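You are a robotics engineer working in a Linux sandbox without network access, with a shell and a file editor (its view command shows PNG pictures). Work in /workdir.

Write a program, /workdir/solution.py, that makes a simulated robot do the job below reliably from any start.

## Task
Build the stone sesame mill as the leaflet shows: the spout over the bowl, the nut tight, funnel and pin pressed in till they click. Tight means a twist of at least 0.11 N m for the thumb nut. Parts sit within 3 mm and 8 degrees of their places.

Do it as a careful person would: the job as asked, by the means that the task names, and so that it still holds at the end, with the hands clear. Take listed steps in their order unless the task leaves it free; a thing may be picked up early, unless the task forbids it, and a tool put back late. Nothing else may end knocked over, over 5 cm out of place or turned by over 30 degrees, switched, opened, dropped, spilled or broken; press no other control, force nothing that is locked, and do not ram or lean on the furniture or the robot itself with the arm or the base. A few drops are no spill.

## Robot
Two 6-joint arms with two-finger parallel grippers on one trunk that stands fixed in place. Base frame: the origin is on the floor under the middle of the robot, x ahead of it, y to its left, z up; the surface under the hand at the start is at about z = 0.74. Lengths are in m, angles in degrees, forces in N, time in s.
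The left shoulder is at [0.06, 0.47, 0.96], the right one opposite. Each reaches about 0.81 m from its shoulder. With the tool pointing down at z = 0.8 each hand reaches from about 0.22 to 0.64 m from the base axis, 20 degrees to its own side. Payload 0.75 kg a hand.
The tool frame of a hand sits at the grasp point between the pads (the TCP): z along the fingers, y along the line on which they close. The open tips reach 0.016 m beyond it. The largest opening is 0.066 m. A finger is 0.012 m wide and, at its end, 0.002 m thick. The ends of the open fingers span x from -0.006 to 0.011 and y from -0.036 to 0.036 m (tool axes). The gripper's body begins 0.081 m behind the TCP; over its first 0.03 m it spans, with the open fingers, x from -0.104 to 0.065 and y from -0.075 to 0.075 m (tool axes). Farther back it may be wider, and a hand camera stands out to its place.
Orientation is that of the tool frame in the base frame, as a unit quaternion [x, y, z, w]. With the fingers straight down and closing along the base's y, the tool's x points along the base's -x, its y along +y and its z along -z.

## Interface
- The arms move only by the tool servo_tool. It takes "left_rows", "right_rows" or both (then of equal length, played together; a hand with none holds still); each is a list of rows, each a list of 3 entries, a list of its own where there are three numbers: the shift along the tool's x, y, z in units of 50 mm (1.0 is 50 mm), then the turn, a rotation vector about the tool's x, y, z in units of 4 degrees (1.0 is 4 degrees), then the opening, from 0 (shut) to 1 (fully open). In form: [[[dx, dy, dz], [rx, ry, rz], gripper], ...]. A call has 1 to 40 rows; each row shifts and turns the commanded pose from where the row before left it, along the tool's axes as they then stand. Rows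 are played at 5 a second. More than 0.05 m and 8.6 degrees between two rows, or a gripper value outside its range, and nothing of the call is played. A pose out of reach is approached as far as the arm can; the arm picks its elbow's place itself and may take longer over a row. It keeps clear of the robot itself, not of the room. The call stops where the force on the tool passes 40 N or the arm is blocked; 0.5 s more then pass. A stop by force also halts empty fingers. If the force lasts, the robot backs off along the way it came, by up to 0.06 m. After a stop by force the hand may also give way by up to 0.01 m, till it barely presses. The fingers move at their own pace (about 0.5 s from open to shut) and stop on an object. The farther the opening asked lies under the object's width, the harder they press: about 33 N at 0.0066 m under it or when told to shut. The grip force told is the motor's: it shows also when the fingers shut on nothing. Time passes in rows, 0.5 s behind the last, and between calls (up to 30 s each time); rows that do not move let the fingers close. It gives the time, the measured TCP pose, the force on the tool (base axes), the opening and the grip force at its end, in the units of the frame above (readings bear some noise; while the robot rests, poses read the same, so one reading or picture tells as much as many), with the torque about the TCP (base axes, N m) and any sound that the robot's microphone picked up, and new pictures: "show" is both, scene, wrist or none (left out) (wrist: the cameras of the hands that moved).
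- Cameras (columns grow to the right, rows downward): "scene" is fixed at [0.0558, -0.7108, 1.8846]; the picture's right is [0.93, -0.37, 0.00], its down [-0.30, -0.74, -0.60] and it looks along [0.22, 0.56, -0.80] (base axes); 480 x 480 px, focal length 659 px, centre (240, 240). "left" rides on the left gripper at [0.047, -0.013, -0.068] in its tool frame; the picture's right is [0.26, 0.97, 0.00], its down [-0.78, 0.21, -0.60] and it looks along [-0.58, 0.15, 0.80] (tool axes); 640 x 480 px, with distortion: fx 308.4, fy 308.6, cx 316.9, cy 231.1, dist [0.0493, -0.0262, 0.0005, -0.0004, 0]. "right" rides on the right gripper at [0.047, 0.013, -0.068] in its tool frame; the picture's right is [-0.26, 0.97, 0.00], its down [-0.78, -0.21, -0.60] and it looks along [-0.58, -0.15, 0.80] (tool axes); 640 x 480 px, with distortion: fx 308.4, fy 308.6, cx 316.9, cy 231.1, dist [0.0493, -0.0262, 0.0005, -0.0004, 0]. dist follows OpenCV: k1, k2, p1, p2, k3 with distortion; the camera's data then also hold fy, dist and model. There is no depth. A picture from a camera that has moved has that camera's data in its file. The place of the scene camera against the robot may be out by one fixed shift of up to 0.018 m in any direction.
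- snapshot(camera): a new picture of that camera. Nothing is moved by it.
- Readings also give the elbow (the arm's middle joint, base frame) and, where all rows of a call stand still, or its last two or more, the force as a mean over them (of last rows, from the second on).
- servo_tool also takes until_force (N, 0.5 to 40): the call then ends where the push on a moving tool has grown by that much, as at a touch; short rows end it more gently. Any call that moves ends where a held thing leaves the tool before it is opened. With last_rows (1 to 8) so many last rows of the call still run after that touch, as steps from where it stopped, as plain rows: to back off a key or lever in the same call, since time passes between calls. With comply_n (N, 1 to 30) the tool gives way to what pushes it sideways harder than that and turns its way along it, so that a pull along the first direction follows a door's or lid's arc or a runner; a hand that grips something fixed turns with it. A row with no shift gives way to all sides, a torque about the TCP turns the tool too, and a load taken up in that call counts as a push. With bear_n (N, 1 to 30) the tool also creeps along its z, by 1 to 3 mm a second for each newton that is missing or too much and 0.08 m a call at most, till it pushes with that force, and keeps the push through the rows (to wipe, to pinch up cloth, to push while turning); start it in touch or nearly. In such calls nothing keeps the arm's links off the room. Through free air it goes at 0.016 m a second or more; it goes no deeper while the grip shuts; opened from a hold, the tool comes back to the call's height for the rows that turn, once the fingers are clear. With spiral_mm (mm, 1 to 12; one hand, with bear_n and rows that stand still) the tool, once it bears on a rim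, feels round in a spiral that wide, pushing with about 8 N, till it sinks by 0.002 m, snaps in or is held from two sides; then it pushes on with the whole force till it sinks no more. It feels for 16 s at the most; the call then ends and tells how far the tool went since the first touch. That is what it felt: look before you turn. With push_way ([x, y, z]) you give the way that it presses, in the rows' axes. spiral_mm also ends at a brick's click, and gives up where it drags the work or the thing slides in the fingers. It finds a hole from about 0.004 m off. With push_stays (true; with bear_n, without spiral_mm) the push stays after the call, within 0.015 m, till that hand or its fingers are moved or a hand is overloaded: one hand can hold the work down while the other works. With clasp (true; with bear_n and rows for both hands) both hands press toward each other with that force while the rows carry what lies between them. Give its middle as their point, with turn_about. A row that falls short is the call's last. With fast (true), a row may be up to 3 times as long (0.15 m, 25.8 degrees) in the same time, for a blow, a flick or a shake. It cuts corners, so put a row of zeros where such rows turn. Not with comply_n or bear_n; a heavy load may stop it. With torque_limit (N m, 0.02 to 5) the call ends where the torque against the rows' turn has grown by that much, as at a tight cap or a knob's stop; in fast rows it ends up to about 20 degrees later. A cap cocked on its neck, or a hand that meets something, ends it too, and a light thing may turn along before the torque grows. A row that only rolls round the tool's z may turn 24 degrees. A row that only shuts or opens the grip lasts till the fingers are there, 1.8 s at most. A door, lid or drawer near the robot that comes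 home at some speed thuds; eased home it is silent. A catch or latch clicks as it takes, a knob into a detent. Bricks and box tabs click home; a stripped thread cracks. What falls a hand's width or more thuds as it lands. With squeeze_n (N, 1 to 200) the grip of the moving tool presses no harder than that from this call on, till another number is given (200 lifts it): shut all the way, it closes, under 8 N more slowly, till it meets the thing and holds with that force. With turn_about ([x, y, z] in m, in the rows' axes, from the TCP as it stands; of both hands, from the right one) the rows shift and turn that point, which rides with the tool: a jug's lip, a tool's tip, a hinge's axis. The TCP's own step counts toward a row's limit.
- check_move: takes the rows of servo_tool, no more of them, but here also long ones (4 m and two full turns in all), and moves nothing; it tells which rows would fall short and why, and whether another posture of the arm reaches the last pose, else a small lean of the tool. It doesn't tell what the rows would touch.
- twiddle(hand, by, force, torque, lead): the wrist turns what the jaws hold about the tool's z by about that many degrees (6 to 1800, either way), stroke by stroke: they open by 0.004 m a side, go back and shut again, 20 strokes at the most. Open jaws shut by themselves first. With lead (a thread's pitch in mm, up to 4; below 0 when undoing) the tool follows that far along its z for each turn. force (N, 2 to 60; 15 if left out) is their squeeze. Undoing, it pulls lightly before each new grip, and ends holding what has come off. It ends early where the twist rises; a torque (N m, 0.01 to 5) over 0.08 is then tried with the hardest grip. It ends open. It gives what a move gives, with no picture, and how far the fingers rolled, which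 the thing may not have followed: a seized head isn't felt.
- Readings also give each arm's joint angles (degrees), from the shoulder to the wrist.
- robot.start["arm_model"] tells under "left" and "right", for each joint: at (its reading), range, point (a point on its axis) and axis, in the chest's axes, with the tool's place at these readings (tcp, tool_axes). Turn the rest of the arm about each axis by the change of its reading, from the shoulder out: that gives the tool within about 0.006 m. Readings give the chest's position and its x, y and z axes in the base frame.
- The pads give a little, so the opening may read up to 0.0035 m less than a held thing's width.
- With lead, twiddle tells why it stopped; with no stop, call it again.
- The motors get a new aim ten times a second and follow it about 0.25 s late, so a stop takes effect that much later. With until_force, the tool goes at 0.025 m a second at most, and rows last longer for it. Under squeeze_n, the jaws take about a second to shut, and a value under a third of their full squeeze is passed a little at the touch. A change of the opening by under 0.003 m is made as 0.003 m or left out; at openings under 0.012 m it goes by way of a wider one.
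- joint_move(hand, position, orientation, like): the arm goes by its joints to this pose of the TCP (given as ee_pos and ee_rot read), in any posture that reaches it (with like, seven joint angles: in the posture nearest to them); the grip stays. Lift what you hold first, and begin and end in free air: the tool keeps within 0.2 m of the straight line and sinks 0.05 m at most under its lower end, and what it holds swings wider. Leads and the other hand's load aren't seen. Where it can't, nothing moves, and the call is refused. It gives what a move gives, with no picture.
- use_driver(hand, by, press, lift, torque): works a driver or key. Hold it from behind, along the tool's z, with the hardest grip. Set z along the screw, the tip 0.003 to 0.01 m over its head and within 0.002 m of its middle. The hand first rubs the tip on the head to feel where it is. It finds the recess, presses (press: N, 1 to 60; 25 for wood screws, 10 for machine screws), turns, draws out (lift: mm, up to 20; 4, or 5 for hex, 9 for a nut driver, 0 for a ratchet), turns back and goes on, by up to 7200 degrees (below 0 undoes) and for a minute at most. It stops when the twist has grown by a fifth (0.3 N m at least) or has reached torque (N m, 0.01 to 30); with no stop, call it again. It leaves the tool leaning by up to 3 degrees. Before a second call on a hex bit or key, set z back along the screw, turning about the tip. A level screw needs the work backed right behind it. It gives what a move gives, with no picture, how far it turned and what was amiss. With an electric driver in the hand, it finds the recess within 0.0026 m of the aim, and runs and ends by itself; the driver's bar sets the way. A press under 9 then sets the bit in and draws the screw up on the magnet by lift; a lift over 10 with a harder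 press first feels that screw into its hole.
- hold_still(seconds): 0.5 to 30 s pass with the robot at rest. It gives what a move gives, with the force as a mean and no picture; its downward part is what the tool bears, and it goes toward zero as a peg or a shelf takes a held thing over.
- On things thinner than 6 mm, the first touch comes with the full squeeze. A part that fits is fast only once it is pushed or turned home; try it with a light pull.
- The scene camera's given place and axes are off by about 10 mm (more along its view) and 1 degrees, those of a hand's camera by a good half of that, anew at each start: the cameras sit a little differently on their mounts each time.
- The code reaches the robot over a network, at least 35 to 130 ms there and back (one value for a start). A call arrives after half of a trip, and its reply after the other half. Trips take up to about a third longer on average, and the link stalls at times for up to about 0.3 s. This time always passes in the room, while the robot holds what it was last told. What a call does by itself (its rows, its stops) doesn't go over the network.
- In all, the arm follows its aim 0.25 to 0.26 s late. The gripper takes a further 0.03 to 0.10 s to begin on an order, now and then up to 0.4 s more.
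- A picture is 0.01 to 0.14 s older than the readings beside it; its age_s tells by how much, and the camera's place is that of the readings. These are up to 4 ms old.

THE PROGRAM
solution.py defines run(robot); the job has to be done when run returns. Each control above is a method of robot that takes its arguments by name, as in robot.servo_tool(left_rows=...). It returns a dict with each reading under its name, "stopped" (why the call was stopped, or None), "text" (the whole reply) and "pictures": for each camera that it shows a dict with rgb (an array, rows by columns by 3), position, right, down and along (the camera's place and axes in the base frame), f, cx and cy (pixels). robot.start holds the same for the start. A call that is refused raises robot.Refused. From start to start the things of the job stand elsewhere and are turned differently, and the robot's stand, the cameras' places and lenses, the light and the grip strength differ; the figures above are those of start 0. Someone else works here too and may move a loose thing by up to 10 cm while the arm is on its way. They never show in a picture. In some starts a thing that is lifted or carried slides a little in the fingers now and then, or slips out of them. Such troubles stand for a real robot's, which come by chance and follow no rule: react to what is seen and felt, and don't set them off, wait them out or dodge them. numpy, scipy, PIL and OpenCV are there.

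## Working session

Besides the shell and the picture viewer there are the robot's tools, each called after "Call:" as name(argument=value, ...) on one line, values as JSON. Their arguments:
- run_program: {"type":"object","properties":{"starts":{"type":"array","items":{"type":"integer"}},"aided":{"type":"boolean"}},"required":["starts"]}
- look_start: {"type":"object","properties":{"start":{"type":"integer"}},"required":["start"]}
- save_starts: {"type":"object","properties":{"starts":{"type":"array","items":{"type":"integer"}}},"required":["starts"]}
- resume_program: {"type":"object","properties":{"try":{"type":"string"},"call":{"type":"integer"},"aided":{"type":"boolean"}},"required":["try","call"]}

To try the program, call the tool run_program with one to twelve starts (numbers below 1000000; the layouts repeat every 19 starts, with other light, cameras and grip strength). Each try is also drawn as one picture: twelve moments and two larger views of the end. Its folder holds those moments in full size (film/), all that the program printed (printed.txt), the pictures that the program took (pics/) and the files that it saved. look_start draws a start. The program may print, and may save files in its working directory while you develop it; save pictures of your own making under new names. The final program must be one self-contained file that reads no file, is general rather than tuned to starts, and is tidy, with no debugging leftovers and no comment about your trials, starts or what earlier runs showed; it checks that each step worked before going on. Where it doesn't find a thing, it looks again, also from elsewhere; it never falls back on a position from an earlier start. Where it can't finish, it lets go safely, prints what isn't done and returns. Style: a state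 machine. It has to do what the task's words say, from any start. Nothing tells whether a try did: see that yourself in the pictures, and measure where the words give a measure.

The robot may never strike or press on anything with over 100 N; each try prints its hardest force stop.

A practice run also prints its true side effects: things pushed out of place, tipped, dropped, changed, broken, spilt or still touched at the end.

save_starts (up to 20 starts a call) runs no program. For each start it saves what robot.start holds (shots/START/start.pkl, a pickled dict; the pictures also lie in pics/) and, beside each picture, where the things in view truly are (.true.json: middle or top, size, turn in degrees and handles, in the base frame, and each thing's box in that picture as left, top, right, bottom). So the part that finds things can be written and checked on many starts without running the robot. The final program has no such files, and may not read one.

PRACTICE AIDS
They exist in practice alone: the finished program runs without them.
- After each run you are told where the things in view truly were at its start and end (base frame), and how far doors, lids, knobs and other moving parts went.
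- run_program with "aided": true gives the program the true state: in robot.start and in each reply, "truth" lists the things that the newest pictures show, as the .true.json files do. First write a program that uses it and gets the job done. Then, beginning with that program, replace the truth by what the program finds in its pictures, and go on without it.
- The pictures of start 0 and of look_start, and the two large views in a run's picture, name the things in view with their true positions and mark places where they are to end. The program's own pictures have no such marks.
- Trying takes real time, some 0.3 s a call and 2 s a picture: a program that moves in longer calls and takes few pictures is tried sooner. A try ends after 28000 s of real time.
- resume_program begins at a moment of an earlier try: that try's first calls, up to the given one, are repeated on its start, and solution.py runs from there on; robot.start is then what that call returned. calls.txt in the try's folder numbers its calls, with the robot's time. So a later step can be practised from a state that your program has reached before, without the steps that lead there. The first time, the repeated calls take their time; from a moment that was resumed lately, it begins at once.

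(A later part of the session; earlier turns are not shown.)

```bash
cd /workdir; cat src/70_work.py; cat src/80_build.py
```

```text
# ---------------------------------------------------------------- moving about and looking

# Survey poses of the left hand: x, y, heading, lean and sideways tilt. The right hand's are their mirror images.
SURVEY = [(0.34, 0.19, -15, -20, 5), (0.37, 0.12, 65, -15, 20), (0.49, 0.07, 45, -25, 20),
          (0.51, 0.25, -80, -15, 0), (0.47, 0.52, -90, -20, -15), (0.32, 0.5, -85, -25, -10),
          (0.4, 0.55, -20, -25, 15), (0.36, 0.45, -10, -25, -20), (0.31, 0.44, 20, -15, 25)]
SURVEY_POSTURES = [inverse("left", Pose(np.array([x, y, 1.0]), leaning(heading, lean) @ turn([tilt, 0, 0])))
                   for x, y, heading, lean, tilt in SURVEY]
# An idle hand waits here, out of the way and facing the middle of the table.
PARKED = inverse("left", Pose(np.array([0.27, 0.4, 1.04]), leaning(-58, 28)))
# Small shapes find chance edges easily.
SMALL_DOUBT = 0.12


def convincing(fit, doubt=0.0):
    return fit.support > 0.22 + doubt


def fit_in_hand(kind, taken, view):
    """Two fits of a held part in the tool's frame: as it was taken, and as it may have slid or swivelled since."""
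    def fit_from(guess, slide, tip, spin, searches):
        spread = np.diag(np.r_[np.array([slide, 0.8, slide]) * MM, np.radians([0.8, tip, 0.8])])
        spread = np.c_[spread, np.r_[0, 0, 0, np.radians(spin) * guess.axis]]
        return fit_shape(kind.shape, guess, [(view, view.arm.camera_mount())], spread, (), searches)

    slid = fit_from(taken, 4, 9, 2.3, 2)
    if slid.evidence < 0.42:
        guesses = [taken.turned(about_y(angle), np.array([PAD_MIDDLE, 0, 0.012])).moved(-sink * MM * view.tool.R[2])
                   for angle in range(-75, 76, 15) for sink in ((0, 3, 6, 9) if abs(angle) < 20 else (0,))]
        slid = max([slid] + [fit_from(guess, 4, 9, 4, 2) for guess in guesses], key=lambda fit: fit.evidence)
        for spread in ((2, 3, 5), (1, 2, 3), (3, 5, 8)) * 2:
            slid = max(slid, fit_from(slid.pose, *spread, 1), key=lambda fit: fit.evidence)
    return fit_from(taken, 0.8, 1.5, 2.3, 1), slid


class Worker:
    """Moves the arms through free air and keeps the scene up to date from their cameras."""

    def __init__(self, robot):
        self.arms = [Arm(robot, side) for side in ("left", "right")]
        self.scene = Scene()
        self.planner = Planner(self.arms, self.scene)
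        self.close_ups, self.troubles, self.dead_ends = [], Counter(), []

    def doubt(self, kind):
        """How much better than large shapes a part has to fit; less so each time that it gave trouble."""
        return max(SMALL_DOUBT - 0.04 * self.troubles[kind], 0.0) * kind.small

    def partner(self, arm):
        return self.arms[1 - self.arms.index(arm)]

    def nearest(self, point):
        return min(self.arms, key=lambda arm: np.linalg.norm(SHOULDER[arm.side] - point))

    def go(self, arm, posture, kind=None, held=None):
        """Moves an arm to a posture, with a part of this kind in its fingers if one is given."""
        cloud = hand_cloud(max(arm.opening, arm.width))
        if kind:
            cloud = np.vstack([cloud, np.pad(held.place(kind.shape.points), ((0, 0), (0, 1)))])
        if arm.adrift:
            arm.anchor()
        scene, pace = self.scene.supposing(kind, None), 0.6 if kind else 1.0
        arm.follow(self.planner.route(arm, posture, cloud, scene, pace), rest=2)
        arm.learn()

    def park(self, arm):
        if np.abs(arm.goal - PARKED * MIRROR[arm.side]).max() > 1:
            arm.opening = FULL_OPENING
            self.go(arm, PARKED * MIRROR[arm.side])

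    def travel(self, arm, posture, kind=None, held=None):
        self.park(self.partner(arm))
        self.go(arm, posture, kind, held)

    def look(self, arm, target, distance, wishes):
        views, arm.opening = [], FULL_OPENING
        for tool in self.planner.vantages(arm, target, distance, wishes):
            with suppress(Stopped):
                self.travel(arm, arm.joints_for(tool))
                views.append(arm.snapshot())
        return views

    def look_at(self, arm, kind, pose, lean):
        size = max(kind.shape.extent, 0.4 * kind.shape.height) if kind in LOOSE else kind.shape.radius
        views = self.look(arm, middle_of(kind, pose), 0.11 + 1.2 * size, [(-35, lean), (35, lean)])
        return views + (self.look(arm, pose.place(SPOUT.mean((0, 1))), 0.19, [(0, 0)]) if kind is pan else [])

    def overview(self):
        views = []
        for arm, postures in zip(self.arms, (SURVEY_POSTURES, SURVEY_POSTURES[::-1])):
            arm.opening = FULL_OPENING
            for posture in postures:
                self.travel(arm, posture * MIRROR[arm.side])
                views.append(arm.snapshot())
        return views

    def others(self, kind, pose):
        """The things that may hide part of one at this pose."""
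        return [(other.shape, place) for other, place in self.scene.poses.items()
                if other is not kind and other.shape.radius and np.linalg.norm((place.p - pose.p)[:2]) < 0.15]

    def refit(self, kind, views, spread, searches=1, guess=None):
        pose = guess or self.scene.poses[kind]
        fit = fit_shape(kind.shape, pose, in_room(views), spread, self.others(kind, pose), searches)
        plog('   refit', kind.name, 'sup %.2f n %d' % (fit.support, fit.count), 'moved', ((fit.pose.p - pose.p) * 1e3).round(1), turn_of(fit.pose.R @ pose.R.T).round(1))  # DEV
        KEEP.append((kind, fit.pose, views))  # DEV
        return fit

    def inspect(self, kind, guess, arm):
        """Takes a close look at where a loose thing may be; gives its fit there and the views."""
        views = self.look_at(arm, kind, guess, 5)
        may_be_lodged = self.troubles[kind] and kind in (pan, bed, runner)
        lodgings = self.scene.lodgings(kind, middle_of(kind, guess)) if may_be_lodged else ()
        fit = fit_resting(kind, guess, in_room(views), self.others(kind, guess), self.scene.hover, lodgings)
        plog('   inspect', kind.name, arm.side, 'sup %.2f' % fit.support, 'moved', ((middle_of(kind, fit.pose) - middle_of(kind, guess)) * 1e3).round(1), 'tilt %.0f' % angle_between(fit.pose.axis, UP), 'yaw %.1f' % bearing(fit.pose.R[:, 0]), 'flecks %.3f' % fleck_depth(fit.pose, in_room(views)) if kind is runner else '', 'hover %.1f' % (1e3 * self.scene.hover(kind, fit.pose)), middle_of(kind, fit.pose).round(4), TRUTH.get(TN[kind], {}).get('centre'), TRUTH.get(TN[kind], {}).get('yaw'))  # DEV
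        KEEP.append((kind, fit.pose, views))  # DEV
        return fit, views

    def candidates(self, kind, views, allowed):
        """The likeliest poses of a loose thing in the views, other than at places already looked at in vain."""
        for spot in self.dead_ends:
            allowed = allowed & (self.scene.distances(spot) > 0.025)
        known = [pose.place(other.shape.points) for other, pose in self.scene.poses.items() if other in LOOSE]
        finder = Finder(views, self.scene.boards, known)
        poses = finder.find(kind, allowed & self.scene.room_for(kind))[:4]
        plog('   seek', kind.name, finder.log)  # DEV
        return poses

    def leads(self, kind, last):
        """Where to look for a loose thing: where it last was, round about there, and on the whole table."""
        if last is not None:
            yield last
            spot = np.r_[middle_of(kind, last)[:2], TABLE_TOP]
            views = self.look(self.nearest(spot), spot, 0.26, [(-50, 0), (0, -15), (50, 0), (0, 20)])
            yield from self.candidates(kind, views, self.scene.distances(spot) < 0.16)
        yield from self.candidates(kind, self.overview(), self.scene.table)

    def search(self, kind, arm=None):
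        """The pose of a loose thing, wherever it has got to, or None. If no fit is beyond doubt, the best has to do."""
        last, looks = self.scene.poses.pop(kind, None), [(Fit(None, 0.0, 0), [])]
        for guess in self.leads(kind, last):
            fit, views = self.inspect(kind, guess, arm if arm and guess is last else self.nearest(guess.p))
            looks.append((fit, views))
            if convincing(fit, (SMALL_DOUBT + 0.03 * min(self.troubles[kind], 3)) * kind.small):
                break
            if guess is not last and not convincing(fit, 0.04):
                self.dead_ends.append(middle_of(kind, guess))
        fit, self.close_ups = max(looks, key=lambda look: look[0].support)
        if not convincing(fit, 0.5 * self.doubt(kind)):
            return None
        self.dead_ends = []
        return squared(kind, fit.pose)


# ---------------------------------------------------------------- the job

@dataclass(frozen=True)
class Seat:
    """Where a part belongs: on which thing and how far along that one's x and z. From `entry` above that place
    it slides on, and its opening catches within `play`; from `ready` above it, it can be let go (all in mm)."""
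    on: Kind
    x: float
    z: float
    entry: float
    play: float
    ready: float = 3.5


# In the leaflet's order. The base's x, and the runner's once it is on, point toward the bowl.
SEATS = {
    bowl: Seat(base, 110, 22, 5, 1.8),
    pan: Seat(base, 0, 66, 106, 3.5),
    bed: Seat(base, 0, 80, 92, 3.5),
    runner: Seat(base, 0, 104, 68, 3.2),
    collar: Seat(runner, 0, 42, 26, 3.0),
    nut: Seat(runner, 0, 55.3, 13.4, 1.8, 10),
    funnel: Seat(runner, -36, 16.3, 12, 1.8, 8.5),
    pin: Seat(runner, 36, 16.1, 13.5, 1.8, 10.5),
    grip: Seat(pin, 0, 16, 40, 2.2),
}
RIDERS = (funnel, pin, grip)
# By how much the runner may seem to be turned once each of these parts is on.
SLACK = {runner: 1.6, pin: 2.5, grip: 3.5}
THREAD_PITCH = 1.25 * MM
TIGHT = 0.11  # N m
PUSHES = (4, 8, 11, 14, 17, 20, 23, 26)  # N
PATIENCE = 7  # troubles with one part before it is given up
SPOUT_TRUST = 1.0  # how much the place where the spout should be is favoured
CEILING = 1.01  # a hand that backs off rises no higher
LIFTING_REACH = 0.61  # how far from its shoulder an arm lifts a stone
# Where to try in turn, in units of a seat's play: along the hand camera's line of sight and across it.
PROBES = [(0, 0), (0, 0), (1, 0), (-1, 0), (0, 1), (0, -1), (2, 0), (-2, 0), (1, 1), (-1, -1), (1, -1), (-1, 1), (0, 0)]


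class State(Enum):
    SURVEY = auto()
    FIND_MILL = auto()
    CHOOSE = auto()
    LOCATE = auto()
    PLAN = auto()
    AIM = auto()
    PICK = auto()
    CARRY = auto()
    STEER = auto()
    ENTER = auto()
    LOWER = auto()
    PUSH = auto()
    PRESS = auto()
    RELEASE = auto()
    ALIGN = auto()
    TIGHTEN = auto()
    VERIFY = auto()
    RECOVER = auto()
    FINISH = auto()


class Builder(Worker):
    """The state machine. Each state is the method of its name and returns the next state."""

    def __init__(self, robot):
        super().__init__(robot)
        self.robot, self.built, self.shut_in, self.mill_moved = robot, [], list(SEATS), False
        self.kind, self.move, self.arm = None, None, self.arms[0]
        self.alignments, self.after_aligning = 0, State.VERIFY
        self.clicks_before, self.tight_at, self.detours = 0, None, Counter()

    def run(self, state=State.SURVEY):
        """Pictures that show too little can make a reckoning fail outright; that is a trouble like any other."""
        while state is not None:
            plog(state.name, self.kind.name if self.kind else '', 'n', self.robot.n, 't %.0f' % (time.time() - T0))  # DEV
            checkpoint(self, state)  # DEV
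            try:
                state = getattr(self, state.name.lower())()
            except (Trouble, self.robot.Refused, ValueError, LookupError, cv2.error) as trouble:
                plog('TROUBLE', trouble if isinstance(trouble, Trouble) else 'BUG ' + __import__('traceback').format_exc())  # DEV
                print(f"Trouble in step {state.name} ({self.kind.name if self.kind else 'table'}): {trouble}")
                self.troubles[self.kind] += 1
                self.mill_moved |= state in (State.ALIGN, State.TIGHTEN, State.PRESS, State.VERIFY)
                state = None if state is State.FINISH else State.RECOVER

    # ---- helpers

    def clicks(self):
        return sum(arm.clicks for arm in self.arms)

    def clicked(self):
        """Whether the part is one that clicks in, and has done so since it was picked up."""
        return self.kind in PRESSES and self.clicks() > self.clicks_before

    def seat(self, kind):
        seat = SEATS[kind]
        carrier = self.scene.poses[seat.on] if seat.on in [base] + self.built else self.seat(seat.on)
        return carrier @ upright([seat.x * MM, 0, seat.z * MM])

    def foresight(self, kind):
        """A planner for the scene as it will be when a part's turn has come."""
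        scene = self.scene
        for part in itertools.takewhile(lambda part: part is not kind, SEATS):
            scene = scene.supposing(part, self.seat(part))
        return Planner(self.arms, scene)

    def gets_shut_in(self, kind):
        """Whether the growing mill would keep the hands from a part that they can still take."""
        if kind not in self.scene.poses or self.troubles[kind] > PATIENCE / 2:
            return False
        pose = self.scene.poses[kind]
        now, later = (planner.options(kind, pose).max() for planner in (self.planner, self.foresight(kind)))
        return later < min(now - 0.3, 2.0) if now > 0 else later < 0 and self.planner.fetching(kind) is not None

    def turned_by(self, kind):
        """How far a part is turned about the vertical from the way it belongs."""
        return wrapped(bearing(self.seat(kind).R.T @ self.scene.poses[kind].R[:, 0]), kind.period)

    def spout_astray(self):
        return self.kind is pan and abs(self.turned_by(pan)) > 45

    def askew(self, slack):
        """Whether the runner needs turning, and a hand can do that."""
        turned = abs(self.turned_by(runner)) > slack + 0.15 * self.alignments
        return turned and self.alignments < 14 and self.planner.stroke(runner) is not None

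    def shift_mill(self, kind, pose):
        """Puts one piece of the mill at a pose in the scene, and with it the rest. The runner turns by itself."""
        poses = self.scene.poses
        change, shift = pose @ poses[kind].inverse(), pose.p - poses[kind].p
        for piece in [base] + self.built:
            rides = kind is base or (kind is runner and piece in RIDERS)
            poses[piece] = change @ poses[piece] if rides else poses[piece].moved(shift)
        poses[kind] = pose

    def find_base(self, views):
        """Finds the base in pictures of the whole table; returns close ones of it."""
        self.scene.poses.setdefault(base, upright([0, 0, 0]))
        poses = Finder(views, {}).find(base, self.scene.table)
        if not poses:
            raise Trouble("the base isn't found")
        self.shift_mill(base, poses[0])
        spindle, wishes = poses[0].place([0, 0, 0.11]), [(-35, 15), (0, 32), (35, 15)]
        return [view for arm in self.arms[::-1] for view in self.look(arm, spindle, 0.19, wishes)]

    def watch_mill(self):
< truncated lines 302-545 >
...    target = (kind, move.goal) if kind is bowl else (carrier, self.scene.poses[carrier])
        spread = freedom(2, 1, 1.5 if carrier is pin else 0.2, 4 if carrier is runner else 1)
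        fit = self.refit(carrier, self.look_at(move.arm, *target, 18), spread, 2)
        if not convincing(fit):
            self.mill_moved = True
            raise Trouble(f"the {carrier.name} isn't where it was")
        self.shift_mill(carrier, fit.pose)
        move.goal = self.seat(kind) @ spin
        plog('   runner turned by %.1f' % self.turned_by(runner)) if carrier is runner else None  # DEV
        if kind in PRESSES and not self.troubles[kind] and self.askew(2.3):
            self.after_aligning = State.PLAN
            return State.ALIGN
        return State.PICK

    def pick(self):
        kind, move, hold = self.kind, self.move, PINCH if self.move.pinched else HOLDS[self.kind]
        arm, pose = move.arm, self.scene.poses[kind]
        rise, arm.opening = self.planner.rise(kind, pose), hold.opening
        self.travel(arm, arm.joints_for((pose @ move.grasp).moved((rise + 0.012) * UP)))
        self.watch_mill()
        arm.glide((pose @ move.grasp).moved(0.032 * UP))
        arm.learn(0.55)
        view = arm.snapshot()
        fit = self.refit(kind, [view], freedom(1.5, 0.7, 0.5, 1))
        shift = np.linalg.norm(fit.pose.p - pose.p)
        if not convincing(fit, 0.7 * self.doubt(kind)) or shift > 4 * MM:
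            raise Trouble(f"the {kind.name} isn't where it was")
        views = [view] + [seen for seen in self.close_ups if seen.arm is arm and shift < 2 * MM]
        tool = self.refit(kind, views, freedom(1.5, 0.7, 0.5, 2)).pose @ move.grasp
        arm.come_down(tool, 1.8 * MM)
        view = arm.snapshot()
        taken = view.tool.inverse() @ self.refit(kind, [view] + views, freedom(1.5, 0.7, 0.5, 2)).pose
        arm.grip(0.0, hold.squeeze)
        st(arm, 'shut')  # DEV
        if arm.width < 4 * MM or not (move.pinched or -8 * MM < arm.width - hold.width < 4 * MM):
            raise Trouble(f"the fingers missed the {kind.name}")
        move.held = move.taken = taken.moved([0, -taken.place(move.grasp.p * UP)[1], 0])
        arm.load, self.clicks_before = hold.weight, self.clicks()
        arm.glide(self.drawn_in(tool).moved(rise * UP), rest=2)
        return State.STEER if self.swivelled() else State.CARRY

    def carry(self):
        """Brings the part over its goal."""
        kind, arm = self.kind, self.move.arm
        rise = self.planner.rise(kind, self.move.goal) + 0.008
        self.travel(arm, arm.joints_for(self.above(rise)), kind, self.move.held)
        st(arm, 'over')  # DEV
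        if self.swivelled():
            return State.STEER
        if not self.move.to_seat:
            return State.LOWER
        self.watch_mill()
        return State.ENTER

    def steer(self):
        """Fits the end of the move to the way in which the part has come to lie in the fingers."""
        self.troubles[self.kind] += 1
        tool = self.planner.leaving(self.kind, self.arm, self.move.held, self.move.goal)
        if tool is None or self.troubles[self.kind] > PATIENCE:
            raise Trouble(f"the {self.kind.name} has swivelled in the fingers")
        self.move.goal = tool @ self.move.held
        return State.CARRY

    def enter(self):
        """Feels for the seat's opening, a little to one side after another, till the part slides on.
        The bowl's seat is too shallow to be felt for sure; so in the end the bowl is put down anyway, and looked at."""
        kind, move, arm = self.kind, self.move, self.move.arm
        entry, play, goal = SEATS[kind].entry * MM, SEATS[kind].play * MM, move.goal
        sight = about_z(bearing(goal.p - (arm.pose @ arm.camera_mount()).p))
        for count, (along, across) in enumerate(PROBES, 1):
            move.goal = goal.moved(sight @ [along * play, across * play, 0])
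            arm.come_down(self.above(entry + 5 * MM), 0.7 * play)
            arm.glide(self.above(entry - (8 + arm.load) * MM), step=0.003, push=1.5)
            slid_on = not (kind is bowl and self.tipped()) and self.height() < entry - 3.8 * MM
            st(arm, 'probe %d %d h %.1f tilt %.1f truth %s' % (along, across, self.height() * 1e3, angle_between((arm.pose @ move.held).axis, UP), TRUTH.get(TN[kind], {}).get('centre')))  # DEV
            if slid_on or (kind is bowl and count == len(PROBES)):
                return State.RELEASE if kind in (bowl, nut) else State.LOWER
            arm.glide(self.above(entry + 0.03))
            move.goal = goal
            if self.swivelled():
                return State.STEER
        raise Trouble(f"the {kind.name} doesn't go on")

    def lower(self):
        """Leads the part down till it rests, rocking it where it catches. A push on the grip would slant the pin."""
        arm, stuck = self.move.arm, 0
        ready = (SEATS[self.kind].ready if self.move.to_seat else Seat.ready) * MM
        lowest = -1 * MM if self.kind is grip and self.move.to_seat else ready - 0.0085
        while self.height() > (ready - 0.5 * MM if stuck else 1 * MM) and stuck < 3:
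            before = self.height()
            if stuck and self.move.to_seat:
                self.wiggle(max(before - 0.016, ready - 0.0115))
            else:
                arm.glide(self.above(max(before - 0.022, lowest)), step=0.004)
            stuck = stuck + 1 if before - self.height() < 2 * MM else 0
            st(arm, 'h %.1f stuck %d' % (self.height() * 1e3, stuck))  # DEV
        return State.PUSH if self.kind is pin and self.move.to_seat else State.RELEASE

    def push(self):
        """Let go, the pin would stand loose; so it is pushed home at once, as far as the fingers hold on it."""
        self.push_down(self.above(self.height()), self.height() + 2 * MM, 3.3 * MM)
        st(self.arm, 'pushed h %.1f' % (self.height() * 1e3))  # DEV
        return State.RELEASE

    def release(self):
        kind, move, arm = self.kind, self.move, self.move.arm
        place = Pose(self.seat(kind).p, move.goal.R) if move.to_seat else move.goal
        self.scene.poses[kind] = place.moved(max(self.height(), 0) * UP)
        arm.load = 0.0
        arm.relax(self.above(self.height() - 1 * MM))
        st(arm, 'eased')  # DEV
        move.held = None
        self.let_go(self.planner.rise(kind, move.goal))
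        if move.to_seat:
            return self.securing()
        self.detours[kind] += 1
        if self.detours[kind] > PATIENCE:
            raise Trouble(f"the {kind.name} gets no nearer to its place")
        return State.CHOOSE

    def align(self):
        """Turns the runner by its boss toward where the hole for the pin faces the bowl."""
        self.alignments += 1
        pose, (arm, run) = self.scene.poses[runner], self.planner.stroke(runner)
        span = max(10 * (len(run.p) - 1), 5)
        angle = np.clip(self.turned_by(runner), -span, span)
        grasp = run[round((span - angle) / 20)]
        self.reach_for(runner, arm, grasp, HOLDS[runner])
        arm.grip(0.0, 20)
        arc = [self.scene.poses[runner].spun(-part) for part in np.linspace(0, angle, int(abs(angle) / 5) + 2)]
        arm.follow([arm.joints_for(step @ grasp) for step in arc], twist=-0.1 * np.sign(angle), rest=2)
        st(arm, 'aligned by %.1f' % angle)  # DEV
        self.scene.poses[runner] = pose
        self.shift_mill(runner, Pose(pose.p, arc[-1].R))
        self.let_go()
        return self.after_aligning

    def press(self):
        """Sets a stiff arm on the part, holds it upright and pushes till it clicks."""
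        kind, hold = self.kind, PRESSES[self.kind]
        band = hold.spots[0][0] * MM * UP * (kind is pin)
        self.scene.poses[kind] = Pose(self.scene.poses[kind].place(band) - band, self.seat(kind).R)
        arm, grasp = self.planner.pressing(kind)
        plog('   pressing', arm.side, 'lean %.0f' % angle_between(grasp.axis, -UP), arm.joints_for(self.scene.poses[self.kind] @ grasp).round(0))  # DEV
        self.reach_for(kind, arm, grasp, hold)
        tool = self.scene.poses[kind] @ grasp
        if hold.squeeze:
            arm.grip(0.0, hold.squeeze)
            if arm.width < 0.5 * hold.width:
                raise Trouble(f"the fingers missed the {kind.name}")
            fit = self.fit_on_seat([arm.snapshot()], [7 * MM])
            if convincing(fit, SMALL_DOUBT):
                tool = arm.pose.turned(swing(fit.pose.axis, UP), fit.pose.place(4 * MM * UP))
        tool = tool.moved(-hold.plunge * UP)
        arm.glide(tool, step=0.002)
        self.push_down(tool, 0.012, 5.5 * MM)
        arm.relax(arm.pose)
        self.let_go()
        if not self.clicked():
            raise Trouble(f"the {kind.name} doesn't click")
        return State.VERIFY

    def tighten(self):
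        """Runs the nut down stroke by stroke till, firmly held, it has twice borne well over the twist asked for.

        The twist is what the hand reads beyond its friction at the same point of a free stroke; the first is made
        with open fingers. Their squeeze is raised only as far as needed, so that they slip before the mill turns along.
        """
        arm, run = self.planner.stroke(nut) or (None, None)
        if arm is None:
            raise Trouble("no hand can turn the thumb nut")
        self.reach_for(nut, arm, run[0], HOLDS[nut])
        plog('   stroke', arm.side, len(run.p))  # DEV
        pose, floor, step = self.scene.poses[nut], self.seat(nut).p[2], THREAD_PITCH / len(HEADINGS)
        friction, stalls, squeeze, due = defaultdict(list), [0.0, 0.0], 0.0, pose.p[2] + 1.5 * MM
        while squeeze < 50:
            height, postures, stalled = min(pose.p[2], due) - floor, list(arm.joints_for(pose @ run)), False
            twists = []  # DEV
            for reached in range(2, len(postures), 2):
                arm.follow(postures[reached - 1:reached + 1], push=1.5)
                reading = arm.reply[arm.side + "_moment"][2]
                friction[reached] += [reading] * int(not squeeze or height > 3 * MM)
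                twist = reading - np.median(friction[reached])
                twists.append(round(float(twist), 2))  # DEV
                if twist > 0.08 and height <= 3 * MM:
                    stalls, stalled = sorted(stalls + [twist * (squeeze > 14)]), True
                    break
            st(arm, 'stroke h %.2f %s squeeze %.0f grip %s yaw %s' % (height * 1e3, twists, squeeze, arm.reply[arm.side + '_finger_force'], TRUTH.get('thumb nut', {}).get('yaw')))  # DEV
            if stalls[-2] > (1.6 if squeeze < 28 else 1.15) * TIGHT:
                self.tight_at = stalls[-2]
                self.let_go()
                return State.VERIFY
            sunk = step * reached * (squeeze and not stalled)
            pose, due = pose.moved(-sunk * UP * (pose.p[2] > floor)), due - max(sunk, step * len(postures) / 2)
            arm.grip(HOLDS[nut].opening)
            arm.follow(list(arm.joints_for(pose @ run))[reached::-1], rest=2)
            arm.learn(0.4)
            self.scene.poses[nut] = pose
            seen = self.refit(nut, [arm.snapshot()], freedom(0.6, 1.2, 0.1, 0.1))
            if not convincing(seen):
                raise Trouble("the thumb nut isn't on the spindle")
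            pose = pose.moved(0.4 * (seen.pose.p - pose.p) * UP)
            squeeze = 8 if height > 5.5 * MM else max(11, squeeze * (1.17 if stalled or height < 1 * MM else 1))
            arm.grip(0.0, squeeze)
        raise Trouble("the thumb nut doesn't come tight")

    def verify(self):
        """Looks whether the part sits in its place. The runner's turn is told by its marks, later by the funnel,
        which cannot lean as the pin can."""
        kind, poses, seat = self.kind, self.scene.poses, self.seat(self.kind)
        poses[kind] = Pose(seat.p, poses[kind].R) if kind is runner else seat
        views = self.look_at(self.arm, kind, seat, 25)
        fit, seat = self.fit_in_place(kind, views), self.seat(kind)
        truth_rel(self, [kind, runner] if kind in (nut, funnel, pin, grip) else [kind])  # DEV
        if not convincing(fit):
            raise Trouble(f"the {kind.name} isn't seen in its place")
        if kind in (pan, runner):
            seen = oriented(kind, fit.pose, in_room(views), self.others(kind, seat), SPOUT_TRUST)
            poses[kind] = seat.spun(bearing(seat.R.T @ seen.R[:, 0]))
        shift, tilt = np.linalg.norm(fit.pose.p - seat.p), angle_between(fit.pose.axis, seat.axis)
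        if shift > 3.6 * MM or tilt > (2.2 if kind is bowl else 7) or self.spout_astray():
            raise Trouble(f"the {kind.name} isn't in its place")
        if kind in (pin, grip):
            self.fit_in_place(funnel, self.look_at(self.arm, funnel, poses[funnel], 25))
            poses[kind] = self.seat(kind)
        plog('   turned by %.1f' % self.turned_by(pan if kind is pan else runner)) if kind in (pan, runner) + RIDERS else None  # DEV
        if kind in SLACK and self.askew(SLACK[kind]):
            self.after_aligning = State.VERIFY
            return State.ALIGN
        self.built.append(kind)
        return State.CHOOSE

    def recover(self):
        """Gets the hand clear after a trouble, putting down what it holds, and takes the step up again."""
        kind, move, arm = self.kind, self.move, self.arm
        if kind is None or self.troubles[kind] > PATIENCE + 4:
            return State.FINISH if self.troubles[kind] > PATIENCE else State.SURVEY
        if self.holding() and not self.held_fast():
            rise = min(self.planner.rise(kind, arm.pose @ move.held), CEILING - arm.pose.p[2])
            arm.glide(arm.pose.moved(max(rise, 0) * UP))
            return State.RECOVER if self.held_fast() else self.put_aside()
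        if move is not None and move.held is not None:
            lost, move.held = arm.pose @ move.held, None
            self.scene.poses[kind] = lost.moved(-self.scene.hover(kind, lost) * UP)
            arm.relax(arm.pose)
        self.get_clear()
        return State.CHOOSE

    def finish(self):
        """Sets down whatever is still held, gets the hands clear and tells what is left undone."""
        missing = [kind.name for kind in SEATS if kind not in self.built]
        if runner in self.built and abs(self.turned_by(runner)) > 6:
            missing.append("turning the runner stone's hole for the pin toward the bowl")
        if missing:
            print(f"Not done: {', '.join(missing)}.")
        else:
            print(f"The mill is built. The thumb nut bore {self.tight_at:.2f} N m; funnel and pin clicked.")
        if self.holding():
            drop = self.scene.hover(self.kind, self.arm.pose @ self.move.held)
            with suppress(Stopped):
                self.arm.glide(self.arm.pose.moved(-drop * UP), until_force=15)
        with suppress(Stopped):
            self.get_clear()
        for arm in self.arms * 3:
            with suppress(Stopped):
                self.park(arm)
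        truth_rel(self, list(SEATS))  # DEV
```

```bash
cd /workdir; cat src/55_scene.py src/60_plan.py
```

```text
# ---------------------------------------------------------------- what stands where

LEAFLET_SLOPE, LEAFLET_WIDTH = 1.73, 0.43
# The robot itself: how far the trunk extends ahead and aside, and the columns under the shoulders.
TRUNK, COLUMN_RADIUS, REACH = (0.17, 0.3), 0.09, 0.745


def disc(radius):
    return cv2.getStructuringElement(cv2.MORPH_ELLIPSE, (2 * round(radius / CELL) + 1,) * 2)


class Scene:
    """The poses of the things, the extent of the table and the height of whatever else stands about."""

    def __init__(self):
        self.poses = {}
        self.spots = area_spots(CELL, TABLE_TOP)
        self.table = np.ones(self.spots.shape[:2], bool)
        self.clutter = np.zeros(self.spots.shape[:2], np.float32)

    @property
    def boards(self):
        return {kind: self.poses[kind] for kind in (fittings_board, stone_board) if kind in self.poses}

    def supposing(self, kind, pose):
        """A copy of the scene with one thing put elsewhere, or left out."""
        other = copy.copy(self)
        other.poses = {k: p for k, p in {**self.poses, kind: pose}.items() if p is not None}
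        return other

    def ground(self, points):
        """The height of the table or the board under each point."""
        tops = [np.where(on_slab(kind, pose, points), pose.p[2] + 8 * MM, 0.0) for kind, pose in self.boards.items()]
        return np.max(tops + [np.full(points.shape[:-1], self.level)], 0)

    @property
    def level(self):
        return np.median([self.poses[kind].p[2] for kind in FIXED if kind in self.poses] or [TABLE_TOP])

    def hover(self, kind, pose):
        """How far a part's lowest point is above the ground."""
        points = pose.place(kind.shape.points)
        return (points[:, 2] - self.ground(points)).min()

    def distances(self, point):
        return np.linalg.norm(self.spots[..., :2] - point[:2], axis=-1)

    def map_table(self, mosaic):
        """The table is the hull of the largest stretch of plain grey."""
        plain = (mosaic.chance(TABLE_TONE, {}) > 0.5) & (np.hypot(*mosaic.edges) < 0.3)
        labels, _ = ndimage.label(cv2.morphologyEx(np.uint8(plain), cv2.MORPH_OPEN, disc(4 * MM)))
        sizes = np.bincount(labels.ravel())[1:]
        cells = np.argwhere(np.isin(labels, 1 + np.flatnonzero(sizes > 0.15 * sizes.max())))
        hull = cv2.fillConvexPoly(np.zeros(plain.shape, np.uint8), cv2.convexHull(np.int32(cells[:, ::-1])), 1)
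        self.table = cv2.dilate(hull, disc(6 * MM)) > 0

    def map_clutter(self, marks):
        """Raises a slope under each leaflet that the surface marks show, and a wall beside the table."""
        beside = (cv2.dilate(np.uint8(self.table), disc(15 * MM)) == 0) & (self.spots[..., 0] > 0.3)
        self.clutter = np.where(beside, 0.81, 0.0)
        marks = marks[(marks[:, 2] > 0.8) & (marks[:, 2] < 1.05) & (marks[:, 0] > 0.5) & (marks[:, 0] < 1.0)]
        marks = marks[np.linalg.norm((marks - self.poses[base].p)[:, :2], axis=1) > 0.06]
        while len(marks) >= 12:
            frames = about_z(np.arange(-40.0, 41.0))
            feet = frames[:, :2, 0] @ marks[:, :2].T - (marks[:, 2] - TABLE_TOP) / LEAFLET_SLOPE
            votes = np.array([(np.abs(row[:, None] - row) < 4 * MM).sum(1) for row in feet])
            best, mark = np.unravel_index(votes.argmax(), votes.shape)
            if votes.max() < 12:
                break
            across = (marks @ frames[best])[:, 1]
            on_sheet = across[np.abs(feet[best] - feet[best, mark]) < 4 * MM]
            first, last = np.percentile(on_sheet[np.abs(on_sheet - np.median(on_sheet)) < 0.3], [2, 98])
            low, high = min(last - LEAFLET_WIDTH, first) - 0.02, max(first + LEAFLET_WIDTH, last) + 0.02
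            depth, side, _ = np.moveaxis(self.spots @ frames[best], -1, 0)
            slope = TABLE_TOP + np.minimum(LEAFLET_SLOPE * (depth - feet[best, mark] + 3 * MM), 0.3)
            self.clutter = np.maximum(self.clutter, slope * (side > low) * (side < high))
            marks = marks[(across < first - 0.08) | (across > last + 0.08)]

    def gaps_to_things(self, points, within):
        """Distances from points to the nearest thing, as far as they are within the given one."""
        gaps = np.ones(len(points))
        for kind, pose in self.poses.items():
            size = np.hypot(kind.shape.extent, kind.shape.height / 2) + within
            top = max(pose.p[2], pose.place([0, 0, kind.shape.height])[2]) + 0.025 + within
            near = np.flatnonzero(points[:, 2] < top)
            near = near[(np.abs(points[near, :2] - middle_of(kind, pose)[:2]) < size).all(1)]
            gaps[near] = np.minimum(gaps[near], kind.shape.gap(pose.local(points[near])))
        return gaps

    def gaps(self, points):
        """Distances from points to the nearest obstacle, up to some centimetres."""
        gaps = np.minimum(points[:, 2] - self.level, 0.5 * (points[:, 2] - self.clutter[cells_of(points)]))
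        gaps = np.minimum(gaps, np.maximum(points[:, 0] - TRUNK[0], np.abs(points[:, 1]) - TRUNK[1]))
        for shoulder in SHOULDER.values():
            gaps = np.minimum(gaps, np.hypot(*(points - shoulder)[:, :2].T) - COLUMN_RADIUS)
        return np.minimum(gaps, self.gaps_to_things(points, 0.025))

    def clearance(self, poses, cloud):
        """For each of a stack of poses, the room left round a cloud of points (x, y, z, margin) that rides on it."""
        points = poses.place(cloud[:, :3])
        return (self.gaps(points.reshape(-1, 3)).reshape(points.shape[:2]) - cloud[:, 3]).min(1)

    def link_room(self, arm, postures):
        """For each of a stack of postures, the room left between the things and the wrist and forearm."""
        points = arm.links_at(postures)
        return self.gaps_to_things(points.reshape(-1, 3), Shape.HALO).reshape(points.shape[:2]).min(1) - LINK_RADIUS

    def lodgings(self, kind, point):
        """How a flat part would lie at places round a point: on what is there, and as low as it can."""
        near = self.distances(point) < kind.shape.extent + 0.05
        relief, rest = np.full(near.shape, self.level), self.supposing(kind, None)
        for level in self.level + np.arange(0, 0.18, 2 * MM):
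            inside = rest.gaps(self.spots[near] * [1, 1, 0] + level * UP) < 0.5 * MM
            relief[near] = np.where(inside, level, relief[near])
        rotations = np.array([about_z(heading) @ about_y(tilt)
                              for tilt in range(0, 50, 4) for heading in range(0, 360, 20)])
        poses = Pose(-rotations[..., 2] * kind.shape.height / 2, rotations)
        clouds = poses.place(kind.shape.points[np.hypot(*kind.shape.points.T[:2]) <= kind.shape.radius])
        for shift in itertools.product(np.arange(-33, 34, 11) * MM, repeat=2):
            middle = np.r_[point[:2] + shift, 0]
            heights = (relief[cells_of(clouds + middle)] - clouds[..., 2]).max(1)
            yield poses[heights.argmin()].moved(middle + heights.min() * UP)

    def room_for(self, kind):
        """The cells in which the middle of a thing may lie, given where the others are."""
        in_reach = np.min([self.distances(shoulder) for shoulder in SHOULDER.values()], 0) < REACH
        allowed = self.table & in_reach & (self.clutter < TABLE_TOP + 0.015)
        for other, pose in self.poses.items():
            if other is not kind and other in FIXED and (kind in FIXED or other is base):
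                allowed &= ~on_slab(other, pose, self.spots, 0.05 if kind in FIXED else 0.0)
            elif other is not kind and other in LOOSE and kind in LOOSE:
                allowed &= self.distances(middle_of(other, pose)) > other.shape.radius + 0.5 * kind.shape.radius
        return allowed

    def free_spots(self, kind, arms):
        """Places on flat ground with room for a part, the roomiest and the handiest for these arms first."""
        ground = self.ground(self.spots)
        over = np.dstack([self.spots[..., :2], ground + 6 * MM]).reshape(-1, 3)
        taken = self.supposing(kind, None).gaps(over).reshape(ground.shape) < 2 * MM
        room = ndimage.distance_transform_edt(np.pad(self.table & ~taken, 1))[1:-1, 1:-1] * CELL
        step = ndimage.distance_transform_edt(ndimage.morphological_gradient(ground, 3) < 4 * MM) * CELL
        size = max(kind.shape.radius, kind.shape.height / 2)
        foot = size if kind.tilts[0] else kind.shape.outline[1, 0]
        strain = np.max([np.abs(self.distances(SHOULDER[arm.side]) - 0.42) for arm in arms], 0)
        merit = np.minimum(room - size, 0.06) - 0.1 * self.distances(self.poses[base].p)
        merit -= 0.5 * np.maximum(strain - 0.12, 0)
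        merit[(room < size + 5 * MM) | (step < foot + 5 * MM)] = -1
        spots = []
        while len(spots) < 6 and merit.max() > -1:
            spots.append(self.spots[np.unravel_index(merit.argmax(), merit.shape)])
            merit[self.distances(spots[-1]) < 0.07] = -1
        return spots


# ---------------------------------------------------------------- planning grasps and views

HEADINGS = np.arange(0, 360, 10)
PAD_MIDDLE = 3 * MM
FINGERTIP = np.array([[x, 0, FINGER[0, 0]] for x in FINGER[0, 1:3]]) * MM
SIGHT = unit([-0.42, 0.0, 0.91])


def box_points(x0, x1, half_width, z0, z1):
    axes = [np.linspace(a, b, int(abs(b - a) / 14) + 2) for a, b in ((x0, x1), (-half_width, half_width), (z0, z1))]
    x, y, z = (grid.ravel() for grid in np.meshgrid(*axes))
    return np.c_[x, y, z][(x == x0) | (x == x1) | (np.abs(y) == half_width) | (z == z0)]


# The gripper's rail, its camera, the bracket opposite the camera and the wrist.
BODY = np.vstack([box_points(-20, 20, 76, -70, -97), box_points(20, 67, 28, -66, -90),
                  box_points(-110, -30, 27, -93, -120)] + [ring(45, z, count=10) for z in (-130, -170, -210)]) * MM


def hand_cloud(width):
    """Points on the fingers and the gripper's body, each with the room that it needs."""
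    corners = finger_corners(width, np.array([16.5, 13, 9, 4, -1, -7, -13, -20, -28, -36, -44, -53, -62]))
    corners[..., 1] = np.clip(corners[..., 1], -width / 2 - 0.033, width / 2 + 0.033)
    fingers = np.concatenate([corners, (corners + corners[:, :, [1, 3, 0, 2]]) / 2], 2).reshape(-1, 3)
    margins = np.r_[1 * MM + 0.06 * (16.5 * MM - fingers[:, 2]), np.full(len(BODY), 7 * MM)]
    return np.c_[np.vstack([fingers, BODY]), margins]


@dataclass(frozen=True)
class Hold:
    """How a part is held: with the fingers closing across its axis on a band of this width.

    `spots` pair a height on its axis with the tool z that meets it, in mm, the best first;
    `leans` are the angles between axis and fingers; `squeeze` and `weight` are in N. Where the band is `shallow`,
    leaning fingers meet the axis with their leading corners. To press, the hand goes down by `plunge` from there.
    """
    width: float
    spots: tuple
    leans: tuple
    squeeze: float
    weight: float = 0.0
    shallow: bool = False
    plunge: float = 0.0
    leeway: float = 0.011

    @property
    def opening(self):
        return min(self.width + self.leeway, FULL_OPENING)

    def style(self, height, depth, lean):
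        """The tool poses of one style at all headings. On a shallow band the fingers end at one height at any lean."""
        pad, axes = np.array([PAD_MIDDLE, 0, depth * MM]), leaning(HEADINGS, lean)
        if self.shallow:
            pad[0] += np.clip(0.12 * lean, -5.5, 5.5) * MM
            height += (depth - FINGER[0, 0]) - ((FINGERTIP - pad) @ axes[0, 2]).min() / MM
        return Pose(height * MM * UP - axes @ pad, axes)

    @cached_property
    def grasps(self):
        """Tool poses in the part's frame, by style and heading."""
        styles = [self.style(height, depth, lean) for height, depth in self.spots for lean in self.leans]
        return Pose(np.concatenate([style.p for style in styles]), np.concatenate([style.R for style in styles]))

    @cached_property
    def drawbacks(self):
        """What speaks against each style."""
        return np.array([0.1 * rank + (0.004 + 0.001 * self.weight) * abs(lean) + 0.1 * (lean < 0)
                         for rank in range(len(self.spots)) for lean in self.leans])


STEEP = (0, 10, 20, 28, 35, 40, 45, 50, 55, 60, -15, -28)
FLAT = STEEP + (66, 73, -36, -41, -48, -56)
ANY = FLAT + (85, 100, 115, -70, -90, -110)
HOLDS = {
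    bowl: Hold(0.058, ((32, 4), (32, 8)), STEEP, 20, 0.6),
    pan: Hold(0.0396, ((8.8, 14),), STEEP, 200, 2.5, shallow=True),
    bed: Hold(0.0302, ((30.3, 13),), STEEP, 200, 5.0, shallow=True),
    runner: Hold(0.040, ((36, 12),), STEEP, 200, 6.0, shallow=True),
    collar: Hold(0.026, ((8, 13), (9.5, 13)), STEEP, 20),
    nut: Hold(0.0295, ((10, 11), (12, 13)), STEEP, 20),
    funnel: Hold(0.0334, ((38, 9), (38, 12.5), (41, 12.5)), ANY, 20),
    pin: Hold(0.010, ((30, 12.5), (34, 14.5), (44, 13.5), (24, 13.5), (6, 13)), ANY, 200),
    grip: Hold(0.0222, ((33, 8), (36, 12)), FLAT, 20),
}
# Friction doesn't bear the push: the open fingers wedge in the funnel's mouth, and slide onto the pin's flange.
PRESSES = {funnel: Hold(0.004, ((51.5, 11),), STEEP, 0, shallow=True, plunge=9 * MM),
           pin: Hold(0.010, ((21.6, 14.5), (24.6, 14.5)), STEEP, 200, shallow=True, plunge=3 * MM, leeway=0.02)}
# A small part that none of its grasps reaches is pinched any which way; the height is that above the ground.
PINCH = Hold(0.055, ((3, 16.5), (6, 16.5)), STEEP, 15, shallow=True)


@dataclass
class Move:
    """One carrying of a part. `grasp` is the tool in the part's frame; `taken` and `held` are the part in the
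    tool's frame, as the fingers shut on it and as it was last seen."""
    worth: float
    arm: Arm
    grasp: Pose
    goal: Pose
    to_seat: bool = True
    pinched: bool = False
    taken: Pose = None
    held: Pose = None


def squared(kind, pose):
    """A round part's pose, turned about its own axis so that its y is level."""
    if kind.period:
        return pose
    return Pose(pose.p, about_z(bearing(pose.axis)) @ about_y(angle_between(pose.axis, UP)))


def spins(kind):
    """The turns about its axis with which a part may be put down. The runner can be turned once it is on."""
    return np.arange(0, 360, 10 if kind is runner else kind.period or 10)


def eased(count):
    """Shares from 0 to 1 in so many steps, short ones at both ends."""
    return (1 - np.cos(np.linspace(0, np.pi, count + 1))) / 2


class Planner:
    """Chooses grasps, views and routes. `whim` blurs its ranking, so that what has failed is tried another way."""

    def __init__(self, arms, scene):
        self.arms, self.scene = arms, scene
        self.whim, self.random = 0.0, np.random.default_rng(0)

    def rise(self, kind, pose):
        """How far a part has to be lifted from a pose to be free of all beneath it."""
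        points, rest = pose.place(kind.shape.points), self.scene.supposing(kind, None)
        blocked = [lift for lift in np.arange(0.03, 0.16, 0.004) if rest.gaps(points + lift * UP).min() < 0.014]
        return max(blocked, default=0.03) + 0.004

    def merits(self, kind, pose, grasps, hold):
        """How well each arm can take or leave a part at a pose with each grasp; below 0 where it can't.

        A stretched elbow mistakes its own friction for force, the more so under load.
        """
        rise, hover = self.rise(kind, pose), self.scene.hover(kind, pose)
        pose = pose.moved(-hover * UP) if abs(hover) < 4 * MM else pose
        there, gone, wide = self.scene.supposing(kind, pose), self.scene.supposing(kind, None), hand_cloud(hold.opening)
        tools, reach = pose @ grasps, []
        for arm in self.arms:
            low, high = arm.joints_for(tools), arm.joints_for(tools.moved(rise * UP))
            ease = np.minimum(np.minimum(joint_margin(low), joint_margin(high)) / 15,
                              (np.minimum(low, high)[:, 2] - JOINT_LOW[2]) / (25 + 5 * hold.weight))
            able = (ease > 0) & (np.abs(low - high).max(1) < 50)
            able[able] = gone.link_room(arm, low[able]) > 0
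            reach.append(np.where(able, np.minimum(ease, 1), -1))
        reach = np.array(reach)
        room = np.where(reach.max(0) > 0, 2.5 * MM, -1.0)
        shut = hand_cloud(hold.width) if hold.squeeze else wide
        for scene, cloud, lift in ((there, wide[:16], 0.0), (there, wide[::7], 0.0), (there, wide, 0.0),
                                   (there, wide, 0.01), (there, wide, 0.025), (gone, shut, -hold.plunge)):
            chosen = np.flatnonzero(room > 0)
            if len(chosen):
                room[chosen] = np.minimum(room[chosen], scene.clearance(tools[chosen].moved(lift * UP), cloud))
        merits = 1 + np.sqrt(np.abs(room) / (2.5 * MM)) + np.sqrt(np.abs(reach))
        return np.where((room > 0) & (reach > 0), merits + self.whim * self.random.random(reach.shape), -9)

    def options(self, kind, pose, holds=HOLDS):
        """The merits of a part's usual grasps, by arm, style and heading."""
        return self.merits(kind, pose, holds[kind].grasps, holds[kind]).reshape(2, -1, len(HEADINGS))

    def pair(self, kind, start, taking, goal, leaving):
        """The best move from a start to a goal, given the options at both ends. Heavy parts are best kept level."""
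        hold = HOLDS[kind]
        ends = (np.arange(len(HEADINGS))[:, None] + spins(kind) // 10) % len(HEADINGS)
        worth = taking[..., None] + leaving[..., ends] - hold.drawbacks[:, None, None]
        worth -= 0.002 * np.abs(wrapped(spins(kind), kind.period or 10))
        for arm, worths in zip(self.arms, worth) if hold.weight else ():
            first, last = (arm.joints_for(pose @ hold.grasps).reshape(-1, len(HEADINGS), 6) for pose in (start, goal))
            halfway = arm.tool_at(((first[:, :, None] + last[:, ends]) / 2).reshape(-1, 6))
            level = (halfway.R[:, 2] * hold.grasps.R[:, 2].repeat(len(spins(kind)), 0)).sum(1)
            tilts = np.degrees(np.arccos(level.clip(-1, 1))).reshape(worths.shape)
            worths -= 0.006 * hold.weight * np.maximum(tilts - 6, 0)
        arm, style, heading, k = np.unravel_index(worth.argmax(), worth.shape)
        grasp = hold.grasps[style * len(HEADINGS) + heading]
        return Move(worth.max(), self.arms[arm], grasp, goal.spun(spins(kind)[k]))

    def stopovers(self, kind, arms):
        """Poses in which a part can be put down for a while, within reach of these arms."""
        for x, y, _ in self.scene.free_spots(kind, arms):
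            for heading in range(0, kind.period or (360 if kind.tilts[0] else 1), 60):
                pose = resting(kind, about_z(heading) @ about_y(kind.tilts[0]), x, y)
                pose = pose.moved(-self.scene.hover(kind, pose) * UP)
                if self.scene.supposing(kind, None).gaps(pose.moved(0.01 * UP).place(kind.shape.points)).min() > 7 * MM:
                    yield pose

    def move(self, kind, seat, later=None):
        """The next move of a part: to its seat, or else to a stopover from which that can be done,
        now or, if a `later` planner is given, in that one's scene."""
        start = self.scene.poses[kind]
        taking, leaving = self.options(kind, start), (later or self).options(kind, seat)
        best = self.pair(kind, start, taking - 9 * bool(later), seat, leaving)
        arms = [self.arms[options.max((1, 2)).argmax()] for options in (taking, leaving)]
        for stopover in self.stopovers(kind, arms) if taking.max() > 0 and leaving.max() > 0 else ():
            if best.worth > (3.6 if best.to_seat else 4.2):
                break
            there = self.options(kind, stopover)
            first = self.pair(kind, start, taking, stopover, there)
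            second = self.pair(kind, stopover, later.options(kind, stopover) if later else there, seat, leaving)
            first = replace(first, worth=min(first.worth, second.worth - 0.8), to_seat=False)
            best = max(best, first, key=lambda move: move.worth)
        return best if best.worth > 0 else self.fetching(kind)

    def fetching(self, kind):
        """A move that pinches a small part and only brings it to a handier place; or None."""
        start, moves = self.scene.poses[kind], []
        middle = middle_of(kind, start)
        lying = upright([*middle[:2], self.scene.ground(middle)]).inverse() @ start
        grasps = lying.inverse() @ PINCH.grasps
        taking = self.merits(kind, start, grasps, PINCH) - PINCH.drawbacks.repeat(len(HEADINGS))
        side, best = np.unravel_index(taking.argmax(), taking.shape)
        for spot in self.scene.free_spots(kind, [self.arms[side]]) if kind.small and taking.max() > 0 else ():
            for heading in HEADINGS[::3]:
                goal = upright([*spot[:2], self.scene.ground(spot)], heading) @ lying
                worth = self.merits(kind, goal, grasps[[best]], PINCH)[side, 0]
                moves += [Move(worth, self.arms[side], grasps[best], goal, to_seat=False, pinched=True)] if worth > 0 else []
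        return max(moves, key=lambda move: move.worth, default=None)

    def leaving(self, kind, arm, held, place):
        """The best tool pose for leaving a part at a place, as it lies in the hand, or None."""
        turns = spins(kind)
        grasps = Pose(np.zeros((len(turns), 3)), about_z(turns)) @ held.inverse()
        merits = self.merits(kind, place, grasps, HOLDS[kind])[self.arms.index(arm)] - 0.004 * np.abs(wrapped(turns))
        return place @ grasps[merits.argmax()] if merits.max() > 0 else None

    def pressing(self, kind):
        """The arm and the grasp that yield least in pressing a part home."""
        pose, hold, choices = self.scene.poses[kind], PRESSES[kind], []
        for arm, merits in zip(self.arms, self.options(kind, pose, PRESSES) - hold.drawbacks[:, None]):
            for k in np.flatnonzero(merits > 0):
                q = arm.joints_for(pose @ hold.grasps[k])
                softness = np.sum((arm.give(q, push=20) / 5) ** 2) + 0.02 * max(55 - q[2], 0)
                choices.append((merits.flat[k] - softness, arm, hold.grasps[k]))
        if not choices:
            raise Trouble(f"no hand can press the {kind.name}")
        return max(choices, key=lambda choice: choice[0])[1:]

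    def stroke(self, kind):
        """The arm and the run of tool poses, in the part's frame, that turn it farthest clockwise; or None."""
        pose, grasps, count = self.scene.poses[kind], HOLDS[kind].grasps, len(HEADINGS)
        runs = []
        for arm, options in zip(self.arms, self.options(kind, pose)):
            postures = arm.joints_for(pose @ grasps)
            for style, first in np.argwhere(options > 2.2):
                run = style * count + (first - np.arange(13)) % count
                leaps = np.r_[0, np.abs(np.diff(postures[run], axis=0)).max(1)]
                run = run[:np.argmin(np.r_[(options.ravel()[run] > 2.2) & (leaps < 25), False])]
                merit = options.ravel()[run].min() - HOLDS[kind].drawbacks[style]
                runs.append((len(run) + 6 * merit, arm, grasps[run]))
        return max(runs, key=lambda run: run[0])[1:] if runs else None

    def vantages(self, arm, target, distance, wishes):
        """For each wished heading (from the arm's own) and lean, the nearest free tool pose that shows the target."""
        grids = np.meshgrid(np.arange(-90, 91, 10), np.arange(-25, 56, 5), [1, 1.25, 1.6])
        headings, leans, scales = (grid.ravel() for grid in grids)
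        axes = leaning(bearing(target - SHOULDER[arm.side]) + headings, leans)
        focus = CAMERA_PLACE[arm.side] + distance * scales[:, None] * SIGHT
        tools = Pose(target - (axes @ focus[..., None])[..., 0], axes)
        postures = arm.joints_for(tools)
        free = np.flatnonzero((joint_margin(postures) > 3) & (postures[:, 2] > 30))
        free = free[self.scene.link_room(arm, postures[free]) > 0.01]
        free = free[self.scene.clearance(tools[free], hand_cloud(FULL_OPENING)) > 0.018]
        chosen = [free[np.argmin(np.hypot(headings[free] - heading, leans[free] - lean) + 50 * scales[free])]
                  for heading, lean in wishes if len(free)]
        return [tools[k] for k in dict.fromkeys(chosen)]

    def route(self, arm, end, cloud, scene, pace=1.0):
        """Postures that ease from the present one to another, arching over whatever stands between."""
        shares, routes = eased(int(1.5 * len(arm.between(arm.goal, end))) + 4)[:, None], []
        arch = np.sqrt(np.abs(np.sin(np.pi * shares))) * [0, -1, 0, 0, 0, 0]
        for height in (0, 2, 4, 7, 10, 14, 19, 25):
            postures = arm.goal + shares * (end - arm.goal) + height * arch
            tools = arm.tool_at(postures)
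            room = np.minimum(scene.clearance(tools, cloud), scene.link_room(arm, postures))
            gone = [np.linalg.norm(tools.p - tools.p[k], axis=1) for k in (0, -1)]
            spare = (room - np.minimum(0.02, np.minimum(room[0] + 0.1 * gone[0], room[-1] + 0.1 * gone[1]))).min()
            routes.append((spare - 0.15 * MM * height, postures, tools))
            if spare > -2 * MM:
                break
        _, postures, tools = max(routes, key=lambda route: route[0])
        way = np.r_[0, np.cumsum(row_shares(tools))]
        marks = way[-1] * eased(int(1.4 * way[-1] / pace) + 3)[1:]
        return np.transpose([np.interp(marks, way, angles) for angles in postures.T])
```

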